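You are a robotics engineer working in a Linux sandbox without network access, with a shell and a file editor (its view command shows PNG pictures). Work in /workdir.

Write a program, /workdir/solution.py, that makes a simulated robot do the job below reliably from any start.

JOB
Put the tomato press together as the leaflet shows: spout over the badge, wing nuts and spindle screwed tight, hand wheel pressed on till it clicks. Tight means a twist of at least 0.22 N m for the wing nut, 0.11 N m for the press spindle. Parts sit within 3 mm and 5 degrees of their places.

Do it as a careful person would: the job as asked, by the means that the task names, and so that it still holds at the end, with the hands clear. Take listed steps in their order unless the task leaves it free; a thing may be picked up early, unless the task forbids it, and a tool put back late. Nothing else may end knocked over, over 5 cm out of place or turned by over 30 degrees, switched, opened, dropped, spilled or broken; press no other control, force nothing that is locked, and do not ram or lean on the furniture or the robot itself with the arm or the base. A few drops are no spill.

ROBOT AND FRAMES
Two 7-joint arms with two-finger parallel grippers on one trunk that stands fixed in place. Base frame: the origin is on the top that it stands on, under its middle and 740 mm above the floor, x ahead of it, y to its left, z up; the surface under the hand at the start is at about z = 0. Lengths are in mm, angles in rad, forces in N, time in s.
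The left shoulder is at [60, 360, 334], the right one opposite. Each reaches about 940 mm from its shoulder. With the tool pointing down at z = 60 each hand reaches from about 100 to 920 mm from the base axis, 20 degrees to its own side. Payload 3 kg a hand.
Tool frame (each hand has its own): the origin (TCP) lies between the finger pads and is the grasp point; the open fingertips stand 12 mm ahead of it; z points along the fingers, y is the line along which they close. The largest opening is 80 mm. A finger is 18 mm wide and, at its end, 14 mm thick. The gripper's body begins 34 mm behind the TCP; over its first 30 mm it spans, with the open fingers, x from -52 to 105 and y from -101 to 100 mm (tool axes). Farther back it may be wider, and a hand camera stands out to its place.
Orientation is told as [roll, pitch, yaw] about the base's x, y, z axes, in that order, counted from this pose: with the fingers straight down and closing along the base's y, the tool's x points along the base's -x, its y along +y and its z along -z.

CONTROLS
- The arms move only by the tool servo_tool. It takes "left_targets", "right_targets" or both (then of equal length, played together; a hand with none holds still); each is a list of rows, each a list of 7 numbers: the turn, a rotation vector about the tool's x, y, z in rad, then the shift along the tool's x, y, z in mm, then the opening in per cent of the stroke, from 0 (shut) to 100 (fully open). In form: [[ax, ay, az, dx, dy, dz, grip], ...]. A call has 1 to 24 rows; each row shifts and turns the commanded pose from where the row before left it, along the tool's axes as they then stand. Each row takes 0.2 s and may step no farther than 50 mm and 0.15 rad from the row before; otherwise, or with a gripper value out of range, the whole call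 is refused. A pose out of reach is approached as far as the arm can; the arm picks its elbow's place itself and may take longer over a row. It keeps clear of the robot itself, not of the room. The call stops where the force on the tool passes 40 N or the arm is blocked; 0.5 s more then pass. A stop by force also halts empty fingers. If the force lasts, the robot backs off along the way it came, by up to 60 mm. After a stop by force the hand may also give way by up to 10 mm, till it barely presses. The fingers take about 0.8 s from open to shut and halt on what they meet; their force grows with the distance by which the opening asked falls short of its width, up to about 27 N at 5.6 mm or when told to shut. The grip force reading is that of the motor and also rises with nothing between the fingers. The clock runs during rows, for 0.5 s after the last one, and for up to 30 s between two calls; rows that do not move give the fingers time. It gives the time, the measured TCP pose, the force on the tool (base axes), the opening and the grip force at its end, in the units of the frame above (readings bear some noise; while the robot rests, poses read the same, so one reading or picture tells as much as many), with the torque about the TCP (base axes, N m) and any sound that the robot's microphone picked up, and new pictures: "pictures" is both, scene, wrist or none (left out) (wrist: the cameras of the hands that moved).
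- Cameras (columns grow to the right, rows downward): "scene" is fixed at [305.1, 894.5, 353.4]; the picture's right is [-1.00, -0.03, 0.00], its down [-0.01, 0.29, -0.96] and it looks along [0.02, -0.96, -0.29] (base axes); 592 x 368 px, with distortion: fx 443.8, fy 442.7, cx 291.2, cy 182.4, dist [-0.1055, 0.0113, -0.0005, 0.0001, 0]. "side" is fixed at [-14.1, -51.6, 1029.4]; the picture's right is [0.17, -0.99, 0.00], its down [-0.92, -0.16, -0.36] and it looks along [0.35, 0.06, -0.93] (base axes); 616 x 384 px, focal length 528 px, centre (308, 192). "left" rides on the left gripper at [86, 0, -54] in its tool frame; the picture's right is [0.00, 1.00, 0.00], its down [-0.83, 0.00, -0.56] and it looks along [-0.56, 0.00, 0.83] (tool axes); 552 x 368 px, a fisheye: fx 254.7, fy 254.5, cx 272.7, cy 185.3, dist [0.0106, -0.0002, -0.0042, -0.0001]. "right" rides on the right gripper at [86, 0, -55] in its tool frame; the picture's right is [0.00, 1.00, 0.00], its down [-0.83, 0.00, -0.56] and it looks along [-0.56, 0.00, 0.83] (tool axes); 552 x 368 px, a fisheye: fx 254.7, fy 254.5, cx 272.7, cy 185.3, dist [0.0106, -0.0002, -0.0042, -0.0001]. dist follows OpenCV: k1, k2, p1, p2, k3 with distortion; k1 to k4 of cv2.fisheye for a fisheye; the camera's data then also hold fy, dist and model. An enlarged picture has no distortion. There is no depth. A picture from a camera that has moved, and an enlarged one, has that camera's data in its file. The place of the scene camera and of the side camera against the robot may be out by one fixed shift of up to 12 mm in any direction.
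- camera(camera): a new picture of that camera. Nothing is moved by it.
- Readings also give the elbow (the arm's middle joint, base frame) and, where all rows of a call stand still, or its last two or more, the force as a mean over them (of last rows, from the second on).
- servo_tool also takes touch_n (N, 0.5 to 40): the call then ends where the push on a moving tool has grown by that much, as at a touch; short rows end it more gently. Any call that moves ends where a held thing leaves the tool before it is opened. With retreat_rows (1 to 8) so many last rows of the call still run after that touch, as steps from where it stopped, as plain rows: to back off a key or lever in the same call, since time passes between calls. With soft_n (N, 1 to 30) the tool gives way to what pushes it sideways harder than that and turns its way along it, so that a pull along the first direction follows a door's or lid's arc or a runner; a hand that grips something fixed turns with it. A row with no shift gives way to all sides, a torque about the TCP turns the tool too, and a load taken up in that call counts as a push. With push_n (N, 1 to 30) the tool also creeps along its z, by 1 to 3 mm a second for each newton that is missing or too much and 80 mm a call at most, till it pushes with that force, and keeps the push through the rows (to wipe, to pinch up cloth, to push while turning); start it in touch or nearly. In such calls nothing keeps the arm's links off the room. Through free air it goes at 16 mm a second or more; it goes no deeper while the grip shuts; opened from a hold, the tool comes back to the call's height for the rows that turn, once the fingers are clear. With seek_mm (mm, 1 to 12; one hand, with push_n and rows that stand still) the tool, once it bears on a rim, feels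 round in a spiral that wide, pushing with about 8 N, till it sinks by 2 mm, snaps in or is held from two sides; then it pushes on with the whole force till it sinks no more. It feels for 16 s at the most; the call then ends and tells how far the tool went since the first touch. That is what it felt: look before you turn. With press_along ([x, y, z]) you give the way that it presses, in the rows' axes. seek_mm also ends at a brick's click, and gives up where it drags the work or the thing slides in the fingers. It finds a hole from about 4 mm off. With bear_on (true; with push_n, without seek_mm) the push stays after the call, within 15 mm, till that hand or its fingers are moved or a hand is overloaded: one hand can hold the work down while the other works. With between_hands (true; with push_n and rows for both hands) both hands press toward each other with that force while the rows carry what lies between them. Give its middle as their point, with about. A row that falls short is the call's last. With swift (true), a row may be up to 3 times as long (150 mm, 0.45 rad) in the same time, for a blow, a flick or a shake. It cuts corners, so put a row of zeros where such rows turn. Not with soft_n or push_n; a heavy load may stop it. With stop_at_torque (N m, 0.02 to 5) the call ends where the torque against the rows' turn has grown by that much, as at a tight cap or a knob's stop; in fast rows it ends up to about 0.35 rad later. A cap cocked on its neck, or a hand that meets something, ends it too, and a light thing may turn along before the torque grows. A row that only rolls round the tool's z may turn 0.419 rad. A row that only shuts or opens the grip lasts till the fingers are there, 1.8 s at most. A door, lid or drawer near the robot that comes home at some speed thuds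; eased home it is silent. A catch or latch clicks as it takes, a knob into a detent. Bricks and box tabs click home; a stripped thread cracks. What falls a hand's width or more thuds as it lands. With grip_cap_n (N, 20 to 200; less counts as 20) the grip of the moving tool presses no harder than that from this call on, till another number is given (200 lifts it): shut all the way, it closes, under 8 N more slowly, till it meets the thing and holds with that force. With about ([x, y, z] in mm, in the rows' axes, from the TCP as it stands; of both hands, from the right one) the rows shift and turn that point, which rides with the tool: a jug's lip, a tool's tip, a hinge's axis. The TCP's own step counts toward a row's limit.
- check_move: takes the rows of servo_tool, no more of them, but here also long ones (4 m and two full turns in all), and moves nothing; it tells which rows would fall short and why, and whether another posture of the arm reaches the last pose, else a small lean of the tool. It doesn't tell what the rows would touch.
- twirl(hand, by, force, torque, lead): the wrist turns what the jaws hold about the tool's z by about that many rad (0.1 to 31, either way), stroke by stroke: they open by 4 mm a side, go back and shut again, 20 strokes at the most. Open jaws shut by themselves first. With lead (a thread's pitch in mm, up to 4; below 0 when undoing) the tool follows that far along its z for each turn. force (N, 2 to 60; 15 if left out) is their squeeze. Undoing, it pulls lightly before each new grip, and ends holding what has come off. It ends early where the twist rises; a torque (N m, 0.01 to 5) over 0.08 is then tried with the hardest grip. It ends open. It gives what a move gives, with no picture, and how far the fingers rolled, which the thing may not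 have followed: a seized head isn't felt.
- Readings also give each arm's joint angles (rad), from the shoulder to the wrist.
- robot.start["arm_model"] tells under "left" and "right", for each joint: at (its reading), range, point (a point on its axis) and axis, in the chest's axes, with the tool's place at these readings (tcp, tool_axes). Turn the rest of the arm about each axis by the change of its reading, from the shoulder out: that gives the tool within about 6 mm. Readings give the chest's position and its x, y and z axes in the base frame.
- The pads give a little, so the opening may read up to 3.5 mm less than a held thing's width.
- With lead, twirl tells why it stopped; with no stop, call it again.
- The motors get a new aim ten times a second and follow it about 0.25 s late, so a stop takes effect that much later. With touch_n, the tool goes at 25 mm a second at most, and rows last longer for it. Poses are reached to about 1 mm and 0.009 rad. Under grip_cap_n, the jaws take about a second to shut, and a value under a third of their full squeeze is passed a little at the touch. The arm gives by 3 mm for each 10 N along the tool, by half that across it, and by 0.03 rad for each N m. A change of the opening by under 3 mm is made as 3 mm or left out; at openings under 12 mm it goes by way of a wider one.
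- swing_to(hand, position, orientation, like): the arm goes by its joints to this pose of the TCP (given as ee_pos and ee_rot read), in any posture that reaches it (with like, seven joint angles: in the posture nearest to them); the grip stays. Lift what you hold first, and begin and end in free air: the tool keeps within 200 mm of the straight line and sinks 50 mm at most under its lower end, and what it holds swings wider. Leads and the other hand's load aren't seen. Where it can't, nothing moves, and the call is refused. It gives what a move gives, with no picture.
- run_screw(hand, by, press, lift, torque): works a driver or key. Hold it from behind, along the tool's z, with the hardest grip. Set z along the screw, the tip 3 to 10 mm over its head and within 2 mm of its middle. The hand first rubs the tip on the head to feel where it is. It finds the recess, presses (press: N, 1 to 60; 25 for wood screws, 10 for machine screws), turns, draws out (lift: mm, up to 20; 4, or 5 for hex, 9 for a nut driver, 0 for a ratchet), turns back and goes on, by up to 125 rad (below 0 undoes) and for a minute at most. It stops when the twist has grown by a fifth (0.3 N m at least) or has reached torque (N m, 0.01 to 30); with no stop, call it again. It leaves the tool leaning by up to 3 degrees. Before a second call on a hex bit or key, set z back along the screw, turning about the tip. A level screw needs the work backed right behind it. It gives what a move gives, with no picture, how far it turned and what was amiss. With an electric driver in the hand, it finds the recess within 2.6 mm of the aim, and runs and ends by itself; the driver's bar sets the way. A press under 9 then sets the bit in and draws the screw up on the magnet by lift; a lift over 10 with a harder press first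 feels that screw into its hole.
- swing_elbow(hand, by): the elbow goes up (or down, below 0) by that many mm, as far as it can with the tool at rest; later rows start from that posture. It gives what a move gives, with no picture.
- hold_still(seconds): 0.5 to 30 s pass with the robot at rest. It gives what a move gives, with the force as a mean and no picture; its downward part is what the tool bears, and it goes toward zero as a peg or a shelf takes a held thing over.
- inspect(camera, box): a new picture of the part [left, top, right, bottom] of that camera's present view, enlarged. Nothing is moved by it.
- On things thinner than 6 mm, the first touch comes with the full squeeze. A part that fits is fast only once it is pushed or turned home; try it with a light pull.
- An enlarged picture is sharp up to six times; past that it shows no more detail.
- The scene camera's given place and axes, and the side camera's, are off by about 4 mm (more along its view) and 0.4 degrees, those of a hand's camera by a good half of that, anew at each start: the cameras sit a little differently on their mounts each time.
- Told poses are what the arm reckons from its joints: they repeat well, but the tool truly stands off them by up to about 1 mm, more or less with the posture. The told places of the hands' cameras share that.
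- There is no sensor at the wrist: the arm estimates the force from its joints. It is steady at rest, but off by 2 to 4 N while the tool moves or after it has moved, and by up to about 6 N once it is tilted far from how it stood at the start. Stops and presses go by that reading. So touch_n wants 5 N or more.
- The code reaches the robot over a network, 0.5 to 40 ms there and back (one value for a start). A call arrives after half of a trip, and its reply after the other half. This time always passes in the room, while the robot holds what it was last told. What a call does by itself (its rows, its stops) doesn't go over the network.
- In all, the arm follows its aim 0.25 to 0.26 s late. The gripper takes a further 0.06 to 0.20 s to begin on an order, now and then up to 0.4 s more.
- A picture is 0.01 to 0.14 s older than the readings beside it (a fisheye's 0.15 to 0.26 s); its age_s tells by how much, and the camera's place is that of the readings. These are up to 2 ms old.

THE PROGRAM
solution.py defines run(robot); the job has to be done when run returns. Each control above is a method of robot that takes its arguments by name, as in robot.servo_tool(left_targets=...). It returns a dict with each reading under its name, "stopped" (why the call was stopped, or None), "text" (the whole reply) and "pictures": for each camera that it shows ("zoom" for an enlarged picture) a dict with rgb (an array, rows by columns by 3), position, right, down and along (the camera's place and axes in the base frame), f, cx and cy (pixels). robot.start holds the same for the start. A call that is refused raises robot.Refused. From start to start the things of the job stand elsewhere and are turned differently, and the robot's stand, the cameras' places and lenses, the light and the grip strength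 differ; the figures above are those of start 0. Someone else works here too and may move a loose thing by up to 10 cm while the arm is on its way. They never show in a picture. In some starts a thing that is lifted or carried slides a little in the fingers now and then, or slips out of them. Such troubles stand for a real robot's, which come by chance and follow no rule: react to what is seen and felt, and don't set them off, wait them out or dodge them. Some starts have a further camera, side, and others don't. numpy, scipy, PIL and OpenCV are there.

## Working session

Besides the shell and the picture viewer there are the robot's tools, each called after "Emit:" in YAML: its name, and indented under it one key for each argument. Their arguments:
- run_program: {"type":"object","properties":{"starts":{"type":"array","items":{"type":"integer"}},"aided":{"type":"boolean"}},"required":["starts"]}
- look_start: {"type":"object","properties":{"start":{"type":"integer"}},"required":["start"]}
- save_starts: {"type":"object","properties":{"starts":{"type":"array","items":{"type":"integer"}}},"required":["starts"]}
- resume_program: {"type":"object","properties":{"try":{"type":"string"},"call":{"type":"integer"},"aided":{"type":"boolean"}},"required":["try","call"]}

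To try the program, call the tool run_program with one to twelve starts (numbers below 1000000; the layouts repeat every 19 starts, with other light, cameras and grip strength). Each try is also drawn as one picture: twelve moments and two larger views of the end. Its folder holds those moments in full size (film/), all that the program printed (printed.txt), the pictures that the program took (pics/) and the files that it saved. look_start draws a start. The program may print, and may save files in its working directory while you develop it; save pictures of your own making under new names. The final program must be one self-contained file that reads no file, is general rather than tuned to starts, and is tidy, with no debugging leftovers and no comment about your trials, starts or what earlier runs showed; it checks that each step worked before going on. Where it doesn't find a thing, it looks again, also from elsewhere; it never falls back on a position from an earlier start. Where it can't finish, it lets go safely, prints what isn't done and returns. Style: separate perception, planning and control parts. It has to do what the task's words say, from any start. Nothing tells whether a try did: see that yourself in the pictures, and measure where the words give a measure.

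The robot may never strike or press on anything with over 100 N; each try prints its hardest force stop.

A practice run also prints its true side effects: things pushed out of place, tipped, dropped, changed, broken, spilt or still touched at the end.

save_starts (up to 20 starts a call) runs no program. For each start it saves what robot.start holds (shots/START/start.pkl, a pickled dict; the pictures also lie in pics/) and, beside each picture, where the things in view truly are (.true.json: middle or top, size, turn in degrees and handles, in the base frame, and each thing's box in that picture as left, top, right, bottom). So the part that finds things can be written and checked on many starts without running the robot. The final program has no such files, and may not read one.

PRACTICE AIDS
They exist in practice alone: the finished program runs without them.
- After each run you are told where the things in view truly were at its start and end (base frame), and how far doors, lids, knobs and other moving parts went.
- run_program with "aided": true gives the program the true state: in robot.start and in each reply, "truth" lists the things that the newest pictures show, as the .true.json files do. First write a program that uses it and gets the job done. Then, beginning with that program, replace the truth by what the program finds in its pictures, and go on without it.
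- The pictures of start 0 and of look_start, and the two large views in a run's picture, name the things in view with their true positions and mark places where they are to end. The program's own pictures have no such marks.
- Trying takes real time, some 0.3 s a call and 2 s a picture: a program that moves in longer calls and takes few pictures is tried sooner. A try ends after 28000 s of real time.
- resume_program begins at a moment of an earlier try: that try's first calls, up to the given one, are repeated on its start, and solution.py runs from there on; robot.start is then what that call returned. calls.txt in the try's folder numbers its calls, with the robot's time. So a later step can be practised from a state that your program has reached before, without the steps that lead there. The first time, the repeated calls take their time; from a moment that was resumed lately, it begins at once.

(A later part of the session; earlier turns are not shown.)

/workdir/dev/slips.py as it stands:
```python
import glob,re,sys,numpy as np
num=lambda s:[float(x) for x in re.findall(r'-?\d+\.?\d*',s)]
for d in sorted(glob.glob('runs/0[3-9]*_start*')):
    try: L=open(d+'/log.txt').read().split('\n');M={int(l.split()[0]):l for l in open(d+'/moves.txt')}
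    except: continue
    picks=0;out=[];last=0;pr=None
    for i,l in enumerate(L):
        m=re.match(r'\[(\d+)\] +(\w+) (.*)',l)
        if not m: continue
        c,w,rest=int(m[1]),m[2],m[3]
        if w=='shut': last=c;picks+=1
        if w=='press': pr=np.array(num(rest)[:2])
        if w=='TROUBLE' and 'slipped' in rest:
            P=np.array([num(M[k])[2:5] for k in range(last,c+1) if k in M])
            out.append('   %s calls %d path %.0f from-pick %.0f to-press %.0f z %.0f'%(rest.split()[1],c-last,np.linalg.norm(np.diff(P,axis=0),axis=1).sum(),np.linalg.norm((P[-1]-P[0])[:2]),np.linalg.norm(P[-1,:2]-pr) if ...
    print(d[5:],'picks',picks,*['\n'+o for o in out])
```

```bash
cd /workdir && cat src/g_skills.py
```

```text
# ======================================================================================
# Control II: both arms among the things on the table
# ======================================================================================

TALLEST_LOOSE_THING = 160.0


class Rig:
    """Moves the arms without collisions."""

    def __init__(self, robot, scene):
        self.scene = scene
        self.arms = {side: Arm(robot, side) for side in SIDES}

    def other(self, arm):
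        return self.arms["left" if arm.side == "right" else "right"]

    def holder(self):
        """The arm that has a part in its fingers, if any."""
        return next((arm for arm in self.arms.values() if arm.load), None)

    def heights(self, without=(), besides=()):
        """Until the leaflet has been seen, the far part of the table is kept clear of."""
        heights = HeightMap([*self.scene.bodies([*without, *(arm.load for arm in self.arms.values())]), *besides])
        heights = heights if self.scene.built else heights.raised(TALLEST_LOOSE_THING, 100.0)
        return heights if self.scene.others else heights.raised(SHAPES["leaflet"].high[2] + 7, 540.0)

    def space(self, arm, heights=None, other_joints=None):
        other = self.other(arm)
        return FreeSpace(heights or self.heights(), self.scene.walls, arm.model, other.model,
                         other.joints if other_joints is None else other_joints)

    def spaces(self, arm):
        """The arm's free space if loose things might stand anywhere, and as they were last seen."""
        heights = self.heights()
        return self.space(arm, heights.raised(TALLEST_LOOSE_THING, 100.0)), self.space(arm, heights)

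    def working_spaces(self, body, besides=()):
        """Each arm's free space for handling this part, with the other arm parked."""
        heights = self.heights([body], besides)
        return {side: self.space(arm, heights, parking_for(self.other(arm).model, self.scene))
                for side, arm in self.arms.items()}

    def rise(self, arm, spaces):
        """Lift the hand straight up to where it may travel."""
        for _ in range(8):
            for space in spaces:
                top = space.above(arm.joints, arm.points())
                if top is not None:
                    return None if top is arm.joints else arm.go(arm.model.tool(top))
            if spaces[-1].hovers([arm.pose], arm.points())[0]:
                return None
            arm.go(moved(arm.pose, 25 * UP), touch_n=BUMP)

    def cross(self, arm, joints, spaces):
        """Swing from one posture over the things to another one."""
        points = arm.points()
        for _ in range(5):
            path = next(filter(None, (space.path(arm.joints, joints, points) for space in spaces)), None)
            if path is None:
                break
            refused = next((r for r in map(arm.swing, path) if r is not None), None)
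            if refused is None:
                return
            arm.model.shun(refused)
            if spaces[-1].way_free(arm.joints, [arm.pose, arm.model.tool(refused)], points):
                arm.move(arm.model.tool(refused))
            if not arm.model.welcome(joints)[0]:
                if distance_between(arm.pose, arm.model.tool(joints)) < 5:
                    return
                break
        raise NoWay(f"the {arm.side} arm finds no way to where it is needed")

    def travel(self, arm, joints):
        """Take the arm to a posture: up, across, and down with care."""
        spaces = self.spaces(arm)
        self.rise(arm, spaces)
        top = spaces[0].above(joints, arm.points())
        self.cross(arm, joints if top is None else top, spaces)
        if distance_between(arm.pose, arm.model.tool(joints)) > 8:
            arm.go(arm.model.tool(joints), step=10.0, touch_n=BUMP)

    def is_parked(self, arm):
        return np.abs(arm.joints - parking_for(arm.model, self.scene)).max() < 0.2

    def park(self, arm):
        if not self.is_parked(arm):
            self.travel(arm, parking_for(arm.model, self.scene))

    def working_arm(self):
        return min(self.arms.values(), key=self.is_parked)

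    def take_turn(self, side):
        """The arm of that side, with the other one out of its way."""
        self.park(self.other(self.arms[side]))
        return self.arms[side]


# ======================================================================================
# Control III: going to look
# ======================================================================================

class Observer:
    """Takes the pictures that tell where things are, and keeps the scene up to date."""

    # The lines across the table along which each hand looks, at first and when something is missing.
    LANES = [{"left": 290, "right": -220}, {"left": 120, "right": -380}, {"left": 440, "right": -50}]
    TABLE_FRAMES = (((-180, -165), (45, 60)), ((-45, -165), (180, 60)))
    ROOM_FRAMES = (((-180, -170), (180, 70)),)
    STEPS_ASIDE = [(0, 0, 0)] + [(reach * math.cos(a), reach * math.sin(a), lift)
                                 for a in circle_of(12) for reach in (45, 80) for lift in (0, 30, 70)]

    def __init__(self, rig):
        self.rig, self.scene = rig, rig.scene

    def _look_from(self, arm, eye, aim, frames):
        joints = self.rig.spaces(arm)[0].lookout(eye, aim, arm.joints, arm.points())
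        if joints is None:
            return []
        self.rig.travel(arm, joints)
        arm.rest()
        return [arm.zoom(*frame) for frame in frames]

    def _sweep(self, side, y):
        """Pictures of a strip of the table from three places, and one of the room behind it."""
        arm = self.rig.take_turn(side)
        if not arm.load:
            arm.set_opening(FULL_GAP)
        views = [view for eye in ((450, y, 420), (210, y + 110, 420), (210, y - 110, 420))
                 for view in self._look_from(arm, eye, (325, y, 0), self.TABLE_FRAMES)]
        wide = [] if self.scene.others else self._look_from(arm, (230, y - 60, 450), (600, y - 170, 50), self.ROOM_FRAMES)
        if views and not arm.wood.any():
            arm.wood[:] = wood_chroma(views)
        return views, wide

    def survey(self, wanted):
        """Look over the whole table, and from more places until the press and the wanted kinds of part are found."""
        views, wide_views = [], []
        holder = self.rig.holder()
        for lanes in self.LANES:
            for side in sorted(SIDES, key=lambda s: self.rig.is_parked(self.rig.arms[s])):
                near, wide = self._sweep(side, lanes[side])
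                views, wide_views = views + near, wide_views + wide
            if wide_views:
                read_walls(self.scene, views + wide_views)
            press_found = read_table(self.scene, views, wide_views, holder and holder.load)
            note("survey", [(b.kind, b.middle.round()) for b in self.scene.bodies()])
            if press_found and set(wanted) <= {body.kind for body in self.scene.loose}:
                return

    def close_views(self, arm, subjects, margin, others):
        """Pictures of each subject (some points) from two places near the hand's pose, to which it returns."""
        home, space, hand = arm.pose, self.rig.space(arm), arm.points()
        points = np.concatenate([subject[::len(subject) // 40 + 1] for subject in subjects])
        poses = [moved(home, step) for step in self.STEPS_ASIDE]
        ways = [[home, placed(home, [*home[:2, 3], pose[2, 3]]), pose] for pose in poses]
        sights = unit([(pose @ CAMERA_MOUNT)[:3, 3] - points.mean(0) for pose in poses])
        shares = np.array([arm.share_seen(pose, points, others) for pose in poses])
        merits = shares / (shares.max() + 0.01) + 0.3 * sights[:, 2] - 0.002 * np.array(self.STEPS_ASIDE)[:, 2]
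        merits[0] += 0.1
        pairs = merits + merits[:, None] + 1.6 * np.minimum(np.arccos(np.clip(sights @ sights.T, -1, 1)), 0.5)
        free = functools.lru_cache(None)(lambda k: k == 0 or space.way_free(arm.joints, ways[k], hand))
        ranked = (divmod(k, len(poses)) for k in np.argsort(-pairs, axis=None))
        views = []
        for k in sorted(set(next(pair for pair in ranked if free(pair[0]) and free(pair[1]))), reverse=True):
            if k and "force" in str(arm.move(*ways[k][1:])):
                raise Trouble(f"the {arm.side} hand met something on its way to a look")
            arm.rest()
            views += [arm.photo(subject, margin) for subject in subjects]
            if k:
                arm.go(*ways[k][1::-1])
        return views

    def locate_support(self, arm, hold, place):
        """The pose, measured from close by, of the thing onto which the held part is to go."""
        support, shape = place.support, arm.load.shape
        middles = [(x, 0, 0) for x in COLUMNS] if arm.load.kind == "crossbar" else [(0, 0, 0)]
        radius = 5.0 if arm.load.kind in ("crossbar", "sleeve", "washer", "nut", "button") else shape.high[0] + 8
        ring = np.array([(radius * math.cos(a), radius * math.sin(a), place.entry + 1) for a in circle_of(12)])
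        others = self.scene.blockers([arm.load, support])
        views = self.close_views(arm, [apply(hold.part, ring + middle) for middle in middles], 22.0, others)
        doubt, widest = (1e-4, 1e-4, 0.01, 3, 3, 2), 3.0
        if support in self.scene.built:
            if fit_press(self.scene, views) < 0.35:
                show(views, self.scene.blockers([arm.load]))
                raise Trouble("the press is not where it was")
            doubt, widest = (1e-4, 1e-4, 0.005, 1, 1, 0.7), 1.5
        others = self.scene.blockers([arm.load, support])
        pose, _ = best_fit(support.shape, support.pose, views, doubt, others, widest=widest)
        note("support", support.kind, pose[:3, 3], "moved", pose[:3, 3] - support.pose[:3, 3], _)
        show(views, [(support.shape, pose)], others)
        if support not in self.scene.built:
            support.pose = pose
        return pose

    def go_above(self, body):
        """The arm whose camera looks down on a part from close by. If none does, one is brought there."""
        arm = self.rig.working_arm()
        if arm.pose[2, 2] < -0.8 and np.linalg.norm(arm.pose[:3, 3] - body.middle) < 160 or self.rig.holder():
            return arm
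        spaces = self.rig.working_spaces(body, [body])
        for height, x, side in itertools.product((190, 270), (50, -50, 110), (arm.side, self.rig.other(arm).side)):
            looker = self.rig.arms[side]
            joints = spaces[side].lookout(body.middle + (x, 0, height), body.middle, looker.joints, looker.points())
            if joints is not None:
                self.rig.travel(self.rig.take_turn(side), joints)
                return looker
        return arm

    def examine(self, arm, body):
        """Measure a loose part's pose from close by; if it is on the press, the press's too."""
        mark = LOOKS[body.kind].mark or body.shape
        subject = np.concatenate([body.surface(9.0), apply(body.pose, mark.surface(2.0 if mark is not body.shape else 9.0))])
        views = self.close_views(arm, [subject], 14.0, self.scene.blockers())
        if self.scene.built[0].covers(body.middle) and body.middle[2] > BASE_TOP:
            fit_press(self.scene, views, [(body.shape, body.pose)])
        area = body.middle[:2] + np.array([[-1], [1]]) * (15 + body.shape.reach / 3)
        match = Search(body.kind, views, self.scene, area, without=[body]).close_up(body.pose)
        note("examine", body.kind, match.body.middle, tilt_of(match.body.pose), "moved", match.body.middle - body.middle, match.likeness)
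        show(views, [(body.shape, match.body.pose)], self.scene.blockers([body]))
        if match.likeness < PLAUSIBLE + 0.1:
            raise Trouble(f"the {body.kind} is not where it was")
        body.pose, body.examined = match.body.pose, True

    def measure_grip(self, arm):
        """Measure how the held part sits in the fingers."""
        body = arm.load
        arm.rest()
        view = arm.photo(apply(arm.pose @ arm.grip, body.shape.surface(9.0)), 8.0)
        view.pose, view.blockers = inverse(arm.pose) @ view.pose, arm.blockers(np.eye(4))[:2]
        grip, support = held_pose(body.shape, arm.first_grip, arm.grip, view, [arm.last_down, -arm.pose[2, :3]])
        note("grip", body.kind, arm.gap, (grip @ inverse(arm.first_grip))[:3, 3], rotation_vector(grip @ inverse(arm.first_grip)), support)
        show([view], [(body.shape, grip)])
        arm.grip, arm.last_down = grip, -arm.pose[2, :3]


# ======================================================================================
# Control IV: taking and placing parts
# ======================================================================================

class Handler:
    """Picks parts up and sets them down."""

    def __init__(self, rig, observer):
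        self.rig, self.scene, self.observer = rig, rig.scene, observer

    def approach(self, arm, body, hold, keep_upright=False):
        """Hover over a part and look at it. Returns the tool's pose for the grip, or None if the part
        lies so differently that the grip has to be planned again."""
        arm.set_opening(hold.opening)
        self.rig.travel(arm, hold.hover)
        self.observer.examine(arm, body)
        if not keep_upright:
            self.scene.set_down(body)
        tool = nearest_alike(body.kind, body.upright_pose if keep_upright else body.pose, hold.part) @ hold.grasp.pose
        miss = (tool - hold.tool)[:3, 3] * [1, 1, 0.7]
        if np.linalg.norm(miss) < 3.5 and angle_between(tool, hold.tool) < 0.1:
            return tool
        note("replan", miss, angle_between(tool, hold.tool))
        return None

    def reach(self, arm, body, tool):
        """Bring the open fingers down around a part: right down to the ground, if a thin one lies there."""
        tips = apply(tool, finger_points(arm.gap, 3.0))
        grounded = body.kind in ("nut", "washer") and (tips[:, 2] - self.scene.ground(tips)).min() < 2.2
        arm.settle(moved(tool, 22 * UP), tolerance=0.6, lean=0.02)
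        stop = arm.lower(arm.pose[2, 3] - tool[2, 3] + 0.2, 2.0, touch_n=TOUCH + 1)
        note("down", bool(stop), arm.pose[:3, 3] - tool[:3, 3], arm.force)
        if arm.pose[2, 3] > tool[2, 3] + 3:
            raise Trouble(f"the fingers met something on their way to the {body.kind}")
        if grounded and not stop:
            stop = arm.lower(6.0, 0.8, touch_n=TOUCH - 1)
            note("grounded", bool(stop), arm.pose[:3, 3] - tool[:3, 3], arm.force)
        elif stop and not grounded:
            arm.lower(-0.8, 1.0)

    def close_on(self, arm, body, hold):
        """Shut the fingers on a part. If they get no good grip, they leave it again. Returns whether they hold it."""
        width = hold.grasp.width
        arm.shut_gently(width)
        note("shut", arm.gap, arm.force)
        by_wing_tips = body.kind == "nut" and width > 38
        least = 39.7 - 0.4 * body.fumbles if by_wing_tips else max(width / 2, width - 5.0) - 0.5
        if least < arm.gap < min(1.5 * width, width + 5.0):
            return True
        body.fumbles += 1
        self.let_go(arm, hold)
        if body.fumbles % 3 == 0:
            raise Trouble(f"the fingers do not close on the {body.kind} as they should")
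        return False

    def pick(self, arm, body, hold, tool):
        """Take a part and lift it. Returns whether it is in the fingers."""
        hover = arm.pose[2, 3]
        self.reach(arm, body, tool)
        if not self.close_on(arm, body, hold):
            return False
        arm.take(body, moved(inverse(arm.pose) @ tool, (0, -(inverse(arm.pose) @ tool)[1, 3], 0)) @ inverse(hold.grasp.pose))
        if arm.lower(-12.0, 4.0, touch_n=BUMP):
            self.let_go(arm, hold)
            raise Trouble(f"the {body.kind} does not come up")
        arm.go(placed(arm.pose, [*arm.pose[:2, 3], hover]), step=20.0)
        self.observer.measure_grip(arm)
        return True

    def insert(self, arm, target, hold, place):
        """Lower the held part onto its seat by feel. Returns whether it got there."""
        tool = target @ inverse(arm.grip)
        arm.settle(moved(tool, (place.entry + 5) * UP), arm.grip[:3, 3], lean=0.008)
        end = hold.rise if place.drop else -3.0
        entered = tool[2, 3] + max(place.entry - 5, 4)
        if not arm.feel_down(entered, 1.0) and arm.pose[2, 3] > tool[2, 3] + place.entry - 3 > tool[2, 3] + 3:
            arm.seek()
        for height, step in ((4 + hold.rise, 4.0), (end, 1.0)):
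            if arm.pose[2, 3] > entered + 2 or not arm.feel_down(tool[2, 3] + height, step):
                break
        note("inserted", apply(arm.pose, arm.grip[:3, 3]) - target[:3, 3], arm.force, arm.torque)
        return arm.pose[2, 3] < tool[2, 3] + hold.rise + 3.0

    def put(self, arm, hold, place):
        """Take the held part to a place and seat it there, still holding it.
        Returns False if it has shifted in the fingers so far that the move has to be planned again."""
        if has_shifted(arm.grip, hold):
            return False
        self.rig.travel(arm, hold.hover)
        hover, seat = arm.pose, place.support and inverse(place.support.pose) @ hold.part
        for _ in range(3):
            if place.support:
                hold = hold._replace(part=self.observer.locate_support(arm, hold, place) @ seat)
            self.observer.measure_grip(arm)
            if has_shifted(arm.grip, hold):
                return False
            if self.insert(arm, hold.part, hold, place):
                arm.load.pose, arm.load.moves = place.at_rest(hold.part), arm.load.moves + 1
                return True
            arm.go(placed(arm.pose, [*arm.pose[:2, 3], hover[2, 3]]), hover, step=10.0)
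        raise Trouble(f"the {arm.load.kind} does not go into its place")

    def centre(self, arm):
        """Slide the held part, and whatever it touches, to the middle of the press."""
        aside = (self.scene.built[0].pose - arm.pose @ arm.grip)[:3, 3] * (1, 1, 0)
        note("centre", aside)
        if np.linalg.norm(aside) > 0.5:
            arm.settle(moved(arm.pose, aside + 2.0 * UP), arm.grip[:3, 3], lean=0.02)
            arm.feel_down(arm.pose[2, 3] - 4.0, 1.0)
            arm.load.pose = moved(arm.load.pose, aside)

    def let_go(self, arm, hold):
        arm.load = None
        arm.set_opening(hold.opening)
        note("open", arm.gap, arm.force)
        arm.lower(-12.0, 4.0)
        arm.go(placed(arm.pose, [*arm.pose[:2, 3], arm.model.tool(hold.hover)[2, 3]]), step=25.0)


def has_shifted(grip, hold):
    """Whether a part sits in the fingers so differently that the hand may lack room."""
    change = grip @ hold.grasp.pose
    return np.linalg.norm(change[:3, 3]) > 2.5 or np.linalg.norm(rotation_vector(change)) > 0.07


class Fastener:
    """Screws or presses a part home. The hand is on it already, in line with it."""

    TWIST_RESERVE = 3.0    # the wrist's torque is only an estimate, and includes the fingers' rubbing

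    @staticmethod
    def run_down(arm, thread, height):
        """Spin a part down its thread, for as long as the hand stays over it. Returns whether it came to a stop."""
        start, travel = arm.pose[:3, 3], 0.0
        while travel < height + 2 * thread.pitch:
            rolled, stop = arm.twirl(3 * math.pi, thread)
            if stop or rolled < 0.1 or np.linalg.norm((arm.pose[:3, 3] - start)[:2]) > 2.5:
                return "twist" in str(stop)
            travel += thread.pitch * rolled / (2 * math.pi)
            arm.settle(placed(upright(arm.pose, 0.0, -UP), start - min(travel, height) * UP), tolerance=0.7, lean=0.02)
        return False

    def tighten(self, arm, thread):
        """One stroke in small steps, until the part resists hard, or fairly hard for long. Returns whether it does."""
        arm.rest()
        idle, twists = arm.twist(), [0.0] * 12
        while len(twists) < 76 and not arm.rows([[0, 0, 0.05, 0, 0, 0]]) and arm.model.slack(arm.joints) > 0.03:
            twists.append(arm.twist() - idle)
            if max(twists[-1], 1.5 * np.median(twists[-12:])) > self.TWIST_RESERVE * thread.tight:
                note("tighten", np.array(twists[12:]), arm.gap)
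                return True
        note("tighten FAILED", np.array(twists[12:]), arm.gap)
        return False

    @staticmethod
    def push(arm, force):
        """Push straight down, then ease off. Returns whether something was heard to click."""
        arm.rows([[0.0] * 6] * 15, push_n=force)
        note("push", arm.pose[:3, 3], arm.force, arm.reply.get("heard"))
        clicked = any(sound in str(arm.reply.get("heard")) for sound in ("click", "snap"))
        arm.rows([[0.0] * 6] * 10, push_n=1.0)
        return clicked

    def press(self, arm):
        """Press a part home. Returns whether it clicked, or else holds against a light pull."""
        if self.push(arm, 26.0):
            return True
        holds = bool(arm.lower(-7.0, 0.5, touch_n=TOUCH))
        note("pull", holds, arm.pose[:3, 3], arm.force)
        return self.push(arm, 30.0) or holds
```

```bash
cd /workdir && for r in runs/04*_* runs/039*; do echo $r $(ls -l --time-style=+%H:%M $r/state_* | awk '{print $6}' | sort | sed -n '1p;$p') $(ls -l --time-style=+%H:%M $r/calls.txt | awk '{print $6}') calls $(wc -l < $r/calls.txt) pics $(ls $r/pics | wc -l); done; cat dev/q8.py; cat dev/log.py; cat dev/st.py; python3 dev/slips.py 2>&1 | tail -30; df -h /workdir | tail -1; free -m
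```

```text
runs/040_start0 00:00 calls 100 pics 8
runs/041_start58 07:40 07:48 00:00 calls 1052 pics 548
runs/041_start69 07:40 08:11 00:00 calls 1499 pics 490
runs/041_start72 07:40 08:16 00:00 calls 1734 pics 688
runs/041_start74 07:40 07:51 00:00 calls 1204 pics 606
runs/039_start50 06:33 07:02 00:00 calls 1793 pics 750
runs/039_start53 06:33 06:38 00:00 calls 642 pics 316
runs/039_start65 06:33 06:59 00:00 calls 1178 pics 396
runs/039_start76 06:33 07:12 00:00 calls 1877 pics 658
exec(open('/workdir/dev/vis.py').read())
import re,scipy.linalg
def weakest(shape,pose,views,others):
    A=np.eye(3)*1e-3;B=np.eye(3)*2.0;C=[]
    for v in views:
        p,t=visible_edges(shape,pose,v,others)
        if len(p)>=4:
            n,_,c=match_edges(v,apply(pose,p),t@pose[:3,:3].T,.5);A=A+(n.T*c)@n;B=B+n.T@n;C.append(c)
    C=np.concatenate(C+[[0]]);return C.sum()/(len(C)+8),scipy.linalg.eigh(A[:2,:2],B[:2,:2],eigvals_only=True)[0]
R={}
for run in sys.argv[1:]:
    d='runs/'+run;L=open(d+'/log.txt').read()
    for c,k,rest in re.findall(r'\[(\d+)\] examine (\w+) (.*)',L):
        f=glob.glob(f'{d}/d*_{c}_{k}.pkl')
        if not f or float(rest.split()[-1])<.46: continue
        V,I,O=load_dump(f[-1]);m,w=weakest(*I[0],V,O)
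        R.setdefault(k+('-false' if run=='041_start58' and int(c)>525 else ''),[]).append((w/m,m))
for k,v in R.items(): v=np.array(sorted(v));print(k,len(v),'ratio',v[:4,0].round(2),v[-2:,0].round(2),'mean',v[:4,1].round(2))


import pickle as _pk, time as _tm, os as _os
np.set_printoptions(suppress=True,linewidth=220,precision=2,floatmode='fixed')
_L=dict(f=None,n=0,calls=0,t=0,robot=None)
def note(*a):
    if _L['f'] is None: _L['f']=open('log.txt','w')
    print('[%d]'%_L['calls'],*[('%.3f'%x if isinstance(x,float) else x) for x in a],file=_L['f'],flush=True)
def show(views,items,others=()):
    names={id(v):k for k,v in SHAPES.items()};names[id(FINGER)]='finger';nm=lambda L:[(names[id(s)],p) for s,p in L]
    _pk.dump(([(int(v.rgb.sum()),v.pose,v.focal,v.centre,nm(v.blockers),v.wood) for v in views],nm(items),nm(others)),open('d%03d_%d_%s.pkl'%(_L['n']+1,_L['calls'],names[id(items[0][0])]),'wb'))
    for v in views:
        im=v.rgb[:,:,::-1].astype(np.float32);g=200/max(np.percentile(im,97),1)
        im=np.clip(255*(im*g/255)**0.75,0,255).astype(np.uint8).copy()
        for sh,pose in items:
            p,t=visible_edges(sh,pose,v,others)
            for u in v.project(apply(pose,p)): cv2.circle(im,(int(round(u[0]*16)),int(round(u[1]*16))),14,(0,255,0),-1,cv2.LINE_AA,4)
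        _L['n']+=1;cv2.imwrite('s%03d_%d.jpg'%(_L['n'],_L['calls']),im)
class Counted:
    def __init__(s,r,first=0): s.r=r;s.start=r.start;s.Refused=r.Refused;_L['calls']=first;s.last=r.start
    def fill(s):
        s.start=dict(s.start);s.start['pictures']={k:s.r.camera(camera=k)['pictures'][k] for k in SIDES};_L['calls']+=2;return s
    def __getattr__(s,k):
        f=getattr(s.r,k)
        def g(**kw):
            _L['calls']+=1
            r=f(**kw)
            if 'left_ee_pos' in r: s.last=r
            st=[l for l in r.get('text','').split('\n') if l.startswith('stops so far') or 'sound' in l.lower() or 'heard' in l.lower()]
            if st and st!=_L.get('st'): note('  REPLY',st)
            if st: _L['st']=st
            for t in r.get('truth',[]):
                key=(t['name'],*t['centre'],t['yaw'] if t['name'].split()[-1] in('base','basin','nut','crossbar','spindle') else 0,t.get('tilt'))
                if key not in _L.setdefault('seen',set()):
                    if _L['calls']>60: note('    TRUTH',*key)
                    _L['seen'].add(key)
            if _L.get('g') is None: _L['g']=open('moves.txt','w')
            side=kw.get('hand') or kw.get('camera') or ('left' if 'left_targets' in kw else 'right' if 'right_targets' in kw else None)
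            if side in SIDES and k!='inspect' and side+'_ee_pos' in r: print(_L['calls'],k[:5],side[0],len(kw.get(side+'_targets',())),*[np.array(r[side+'_'+x]) for x in ('ee_pos','ee_rot','joint angles','ft_force')],r[side+'_finger_gap'],{a:b for a,b in kw.items() if a[-2:] in('_n','mm') or a=='stop_at_torque'} or '',(r['stopped'] or '')[:70],[l for l in r['text'].split('\n') if 'sound' in l.lower() or 'heard' in l.lower()] or '',file=_L['g'],flush=True)
            return r
        return g
def tell(robot,kinds=None):
    r=robot.camera(camera='side')
    for t in r.get('truth',[]):
        if kinds is None or any(k in t['name'] for k in kinds): note('  TRUTH',t['name'],t['centre'],t['yaw'],t['tilt'],t.get('foot_top_z'))
def save_state(tag,rig,extra=None):
    sc=rig.scene;f=lambda L:[(b.kind,b.pose,None) for b in L]
    _pk.dump(dict(calls=_L['calls'],loose=f(sc.loose),built=f(sc.built),boards=f(sc.boards),others=f(sc.others),walls=sc.walls,extra=extra,
        arms={s:dict(mount_error=a.mount_error,wood=a.wood,opening=a.opening,grip=a.grip,first_grip=a.first_grip,load_width=a.load_width,load=sc.loose.index(a.load) if a.load else None) for s,a in rig.arms.items()}),open('state_%04d_%s.pkl'%(_L['calls'],tag),'wb'))
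def load_state(rig,S):
    sc=rig.scene
    def f(L):
        out=[Body(k,p) for k,p,_ in L]
        for b,x in zip(out,L):
            if x[2] is not None and L is S['built']: b.pose=L[0][1]@x[2]
        return out
    sc.loose,sc.built,sc.boards,sc.others,sc.walls=f(S['loose']),f(S['built']),f(S['boards']),f(S['others']),S['walls']
    for x in sc.built:
        x.pose=shift(*x.pose[:3,3])@rot_z(yaw_of(x.pose))
    for s,a in rig.arms.items():
        for k,v in S['arms'][s].items(): setattr(a,k,v)
        a.load=None if a.load is None else sc.loose[a.load]
exec(open('/workdir/dev/vis.py').read());exec(open('/workdir/dev/log.py').read());exec(open('/workdir/dev/fake.py').read())
def note(*a): pass
def show(*a): pass
def rig_of(state):
    if state.startswith('found/'):
        n=int(state[6:]);B,walls=pickle.load(open(f'/workdir/dev/found{n}.pkl','rb'));sc=Scene();sc.walls=walls
        for k,p in B:
            b=Body(k,p);(sc.built if k=='base' else sc.others if k=='leaflet' else sc.boards if 'board' in k else sc.loose).append(b)
        for b in sc.boards+sc.built: b.pose[2,3]=0
        for b in sc.loose: sc.set_down(b)
        r=Fake(n%19);rig=Rig(r,sc)
        for s,a in rig.arms.items(): r.q[s]=parking_for(a.model,rig.scene).copy()
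        for a in rig.arms.values(): a.read(r.rep())
        return r,rig
    f=glob.glob('/workdir/runs/'+state)[0];n=int(f.split('start')[1].split('/')[0])%19
    r=Fake(n);rig=Rig(r,Scene());load_state(rig,pickle.load(open(f,'rb')))
    for s,a in rig.arms.items(): r.q[s]=parking_for(a.model,rig.scene).copy()
    for a in rig.arms.values(): a.read(r.rep())
    return r,rig
def put_arm(r,rig,side,q,gap=35):
    r.q[side]=np.array(q,float);r.gap[side]=gap;rig.arms[side].opening=gap;rig.arms[side].read(r.rep());return rig.arms[side]
def lean(g): return int(round(np.degrees(np.arccos(np.clip(-g.pose[2,2],-1,1)))))
import os,json
def survey_views(run,lo=19,hi=56):
    """the near survey views of a run between two call numbers"""
    d=glob.glob('/workdir/runs/'+run+'*')[0];S=pickle.load(open(sorted(glob.glob(d+'/state_*'))[0],'rb'))
    mv=[l.replace('[',' ').replace(']',' ').split() for l in open(d+'/moves.txt')];mv=[m for m in mv if m[2] in 'lr']
    Z=sorted(glob.glob(d+'/pics/*_zoom.json'),key=lambda f:int(os.path.basename(f).split('_')[0]));views=[]
    for f in Z:
        c=json.load(open(f));n=int(os.path.basename(f).split('_')[0])
        if not lo+3<=n<=hi*1.35: continue
        pose=camera_pose(c);best=None
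        for m in mv:
            if lo<=int(m[0])<=hi and m[1]=='swing':
                v=[float(x) for x in m[4:10]];T=pose_from_reading(v[:3],v[3:]);e=np.linalg.norm((T@CAMERA_MOUNT)[:3,3]-pose[:3,3])
                if e<6: best=(m[2],T)
        if best is None: continue
        a=S['arms']['left' if best[0]=='l' else 'right']
        v=View(cv2.imread(f[:-4]+'png')[:,:,::-1].copy(),pose@a['mount_error'],c['f'],(c['cx']-.5,c['cy']-.5),[(FINGER,best[1]@fr) for fr in finger_frames(80)]);v.wood=a['wood'];v.name=n;views.append(v)
    return views
038_start46 picks 26
038_start48 picks 28
038_start55 picks 9
038_start57 picks 16 
   disc calls 6 path 234 from-pick 51 to-press 302 z 234 
   drum calls 5 path 175 from-pick 1 to-press 184 z 243
039_start50 picks 29 
   nut calls 2 path 50 from-pick 1 to-press 82 z 210 
   nut calls 3 path 60 from-pick 2 to-press 79 z 217 
   nut calls 3 path 45 from-pick 3 to-press 79 z 204 
   nut calls 2 path 49 from-pick 1 to-press 82 z 209 
   nut calls 3 path 429 from-pick 347 to-press 274 z 356 
   nut calls 2 path 47 from-pick 2 to-press 82 z 208
039_start53 picks 5
039_start65 picks 20 
   wheel calls 3 path 196 from-pick 1 to-press 421 z 222
039_start76 picks 33 
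   crossbar calls 2 path 45 from-pick 1 to-press 261 z 67 
   nut calls 3 path 44 from-pick 0 to-press 341 z 65 
   nut calls 5 path 120 from-pick 44 to-press 248 z 120
041_start58 picks 8 
   sleeve calls 6 path 278 from-pick 103 to-press 87 z 289
041_start69 picks 26
041_start72 picks 25 
   drum calls 5 path 176 from-pick 1 to-press 200 z 244 
   spindle calls 189 path 15035 from-pick 409 to-press 153 z 358
041_start74 picks 12 
   disc calls 3 path 176 from-pick 1 to-press 361 z 207 
   button calls 5 path 173 from-pick 1 to-press 363 z 195 
   washer calls 17 path 770 from-pick 285 to-press 81 z 202
/dev/vda        252G  4.1G   78G   5% /
               total        used        free      shared  buff/cache   available
Mem:            3984         339        3096          13         771        3645
Swap:              0           0           0ls: cannot access 'runs/040_start0/state_*': No such file or directory
```

```bash
cd /workdir && cat dev/off.py; python3 dev/off.py 041; python3 dev/off.py 039; grep -h "CHECK\|centre" runs/041_start69/log.txt runs/041_start72/log.txt | head -50; cat dev/sub.py; cat build.py; cat dev/sv.py | head -40
```

```text
"""off.py runs...: last true offsets of the parts from the base's axis, in the base's frame"""
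import sys,glob,re,math,numpy as np
for pat in sys.argv[1:]:
  for d in sorted(glob.glob('/workdir/runs/'+pat+'*')):
    T={};hist={}
    for l in open(d+'/log.txt'):
        m=re.match(r'\[(\d+)\]\s+TRUTH (\D+?) (-?[\d.]+) (-?[\d.]+) (-?[\d.]+) (\S+) (\S+)',l)
        if m: T.setdefault(m[2],[]).append([float(m[i]) for i in(3,4,5,6)]+[int(m[1])])
    import json
    B=T.get('press base')
    if not B:
        f=glob.glob(d+'/../../shots/%d/pics/*side.true.json'%(int(d.split('start')[1])%19))+glob.glob(d+'/../../shots/%d/pics/*scene.true.json'%(int(d.split('start')[1])%19))
        t=json.load(open(f[0]));t=t['things'] if isinstance(t,dict) else t
        b=next(x for x in t if x['name']=='press base');B=[[*b['centre'],b['yaw'],0]]
    b=B[-1];a=math.radians(b[3]);R=np.array([[math.cos(a),-math.sin(a)],[math.sin(a),math.cos(a)]]);o=np.array(b[:2])+R@[0,1.0];s=d[-11:]
    for k,v in T.items():
        if k=='press base': continue
        x=v[-1];p=R.T@(np.array(x[:2])-o)
        if k=='juice basin': c=math.radians(x[3]-b[3]);p+=12*np.array([-math.sin(c),math.cos(c)])
        if k.split()[-1] in('washer','nut','sleeve'): continue
        if np.linalg.norm(p)<12: s+=' %s(%.1f %.1f%s)'%(k.split()[-1][:4],*p,' %d°'%(x[3]-b[3]) if 'basin' in k else '')
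    print(s,'base moves',len(B))
041_start58 basi(-0.3 0.2 -1°) disc(-0.3 -0.1) drum(0.6 0.3) plat(1.6 0.6) butt(0.6 0.3) base moves 1
041_start69 basi(-0.5 -3.0 -1°) disc(0.0 -2.0) drum(-2.0 -2.0) plat(-1.0 -0.0) spin(-0.0 -0.0) butt(-1.0 -1.0) cros(-0.0 -0.0) whee(-0.0 -0.0) base moves 1
041_start72 basi(-1.5 -1.2 -3°) disc(-1.7 -2.4) drum(-1.3 -1.5) plat(-1.3 -1.5) butt(-0.5 0.3) spin(-0.0 -1.0) cros(0.4 -0.1) whee(0.4 -0.1) base moves 1
041_start74 basi(-0.4 -0.0 -1°) disc(-0.0 -0.0) drum(-0.0 -0.0) plat(-0.0 -0.0) butt(-0.0 -0.0) cros(-0.0 -0.0) base moves 1
039_start50 drum(0.0 -1.0) basi(-2.0 -1.0 0°) disc(-1.0 -1.0) plat(0.0 -1.0) butt(-1.0 -1.0) cros(0.0 -1.0) base moves 11
039_start53 basi(-1.5 0.8 -180°) disc(-1.0 1.6) drum(-0.1 1.2) plat(-1.4 0.7) base moves 1
039_start65 basi(-0.0 -1.0 0°) disc(-1.0 -2.0) drum(-1.0 -1.0) plat(-0.0 -1.0) butt(-0.0 -2.0) cros(0.0 0.0) spin(-0.0 -1.0) whee(-0.0 -1.0) base moves 1
039_start76 basi(-0.1 -0.2 1°) disc(-0.8 0.2) drum(-1.8 0.3) plat(0.2 -0.0) butt(-0.0 -1.0) spin(1.2 -0.2) cros(1.2 -0.2) whee(1.2 -0.2) base moves 1
[99] centre [-0.23  0.52 -0.00]
[116] CHECK basin [-1.01 -0.93 -0.83] -0.009 -0.827
[158] centre [-0.94  0.50 -0.00]
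[174] CHECK disc [-0.06  0.05 -0.94] -1.517 -0.939
[212] centre [-0.22 -0.17 -0.00]
[221] CHECK drum [ 1.05 -1.98 -0.69] 2.634 inf
[261] centre [-2.76 -0.53 -0.00]
[279] CHECK drum [ 0.39 -2.32 -0.24] 2.875 inf
[313] centre [-2.79  0.54 -0.00]
[326] CHECK drum [ 1.02 -1.82 -0.68] 2.660 -0.675
[408] centre [-2.40 -2.04 -0.00]
[424] CHECK plate [-1.18 -1.92 -0.62] 0.579 inf
[461] centre [-0.58  1.79 -0.00]
[474] CHECK plate [-0.60 -0.48 -0.15] 0.805 -0.146
[529] CHECK button [ 0.24 -0.07 -0.15] 0.576 -0.149
[588] CHECK sleeve [-0.51  0.12 -0.74] 2.094 -0.736
[646] CHECK sleeve [-0.25  1.17 -0.84] 2.730 -0.847
[700] CHECK crossbar [ 1.27 -0.48 -0.85] 0.001 -0.854
[815] CHECK washer [-0.51  1.09 -0.17] 0.710 -0.171
[862] CHECK washer [ 2.35  0.47 -0.40] -2.599 -0.399
[981] CHECK nut [-1.13  0.48 -0.78] -3.065 -0.781
[1030] CHECK nut [-0.56  0.65 -0.44] 2.539 -0.437
[1053] CHECK nut [-0.45  0.69 -0.82] -0.600 -0.821
[1094] CHECK nut [-0.46  0.60 -0.28] 2.429 -0.274
[1214] CHECK nut [ 0.37  0.57 -0.47] 1.007 -0.468
[1237] CHECK nut [ 1.28  0.42 -0.18] 0.995 -0.182
[1293] CHECK nut [ 1.76  0.39 -0.28] -2.877 -0.283
[1415] CHECK spindle [ 0.19  0.24 -1.07] 0.716 -1.070
[1447] CHECK spindle [-0.26 -0.17  0.53] 2.474 0.529
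[1505] CHECK wheel [-0.08 -0.32 -0.54] -1.295 -0.542
[99] centre [ 0.11  0.03 -0.00]
[115] CHECK basin [-0.19 -0.33 -1.12] -0.052 -1.122
[196] centre [-0.62 -0.46 -0.00]
[210] CHECK disc [ 0.07 -0.43  0.40] 0.991 0.396
[313] centre [-0.62  0.09 -0.00]
[331] CHECK drum [-0.26 -1.55 -1.60] -2.416 -1.604
[416] centre [-0.24  2.31 -0.00]
[432] CHECK plate [-0.30 -0.27  0.06] 0.959 0.058
[522] CHECK button [ 0.23  0.52 -0.29] 1.752 -0.294
[582] CHECK sleeve [-0.43  0.52  0.29] 2.494 0.291
[757] CHECK sleeve [0.40 0.59 0.31] 1.584 0.315
[828] CHECK crossbar [ 1.34 -0.62 -0.55] -0.001 -0.549
[875] CHECK washer [-1.13  1.12 -0.66] 1.023 -0.675
[921] CHECK washer [ 0.70  0.13 -0.45] 2.483 -0.437
[1090] CHECK nut [-0.11  0.10 -0.09] -1.674 -0.101
[1145] CHECK nut [-1.24  0.20 -0.24] -2.459 -0.251
[1232] CHECK nut [ 0.23  0.22 -0.70] 0.737 -0.688
[1291] CHECK nut [-0.04  0.28 -0.48] 3.076 -0.472
[1640] CHECK spindle [ 0.12 -0.01 -0.48] 1.488 -0.475
[1671] CHECK spindle [-0.16  0.03 -0.39] 3.098 -0.394
def sub(f,*pairs):
    s=open(f).read()
    for a,b in zip(pairs[::2],pairs[1::2]):
        assert a in s,(f,a)
        s=s.replace(a,b,1)
    open(f,'w').write(s)
def cut(f,a,b,new):
    s=open(f).read();i=s.index(a);j=s.index(b,i) if b else len(s)
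    open(f,'w').write(s[:i]+new+s[j:])
"""build.py [final | extra files]: concatenates src/*.py into solution.py; 'final' strips the dev lines"""
import sys,glob,re
src=''.join(open(f).read() for f in sorted(glob.glob('src/*.py')))
if sys.argv[1:]==['final']:
    src=''.join(l for l in src.splitlines(True) if not re.match(r'\s*(note|show)\(',l) and '# DEV' not in l)
else:
    src+=''.join(open(f).read() for f in ['dev/log.py']+sys.argv[1:])
compile(src,'solution.py','exec');open('solution.py','w').write(src)
exec(open('/workdir/dev/vis.py').read());exec(open('/workdir/dev/truth.py').read())
def note(*a): pass
def survey_of(n):
    V,T=pickle.load(open(glob.glob(f'/workdir/runs/*_start{n}/survey.pkl')[-1],'rb'));out=[]
    for v in V:
        w=View(v[0],v[1],v[2],v[3],[(FINGER,v[4]),(FINGER,v[5])]);w.side,w.room=v[6:];out.append(w)
    return out,T
STARTS=[int(f.split('start')[1].split('/')[0]) for f in sorted(glob.glob('/workdir/runs/*/survey.pkl'))]
```

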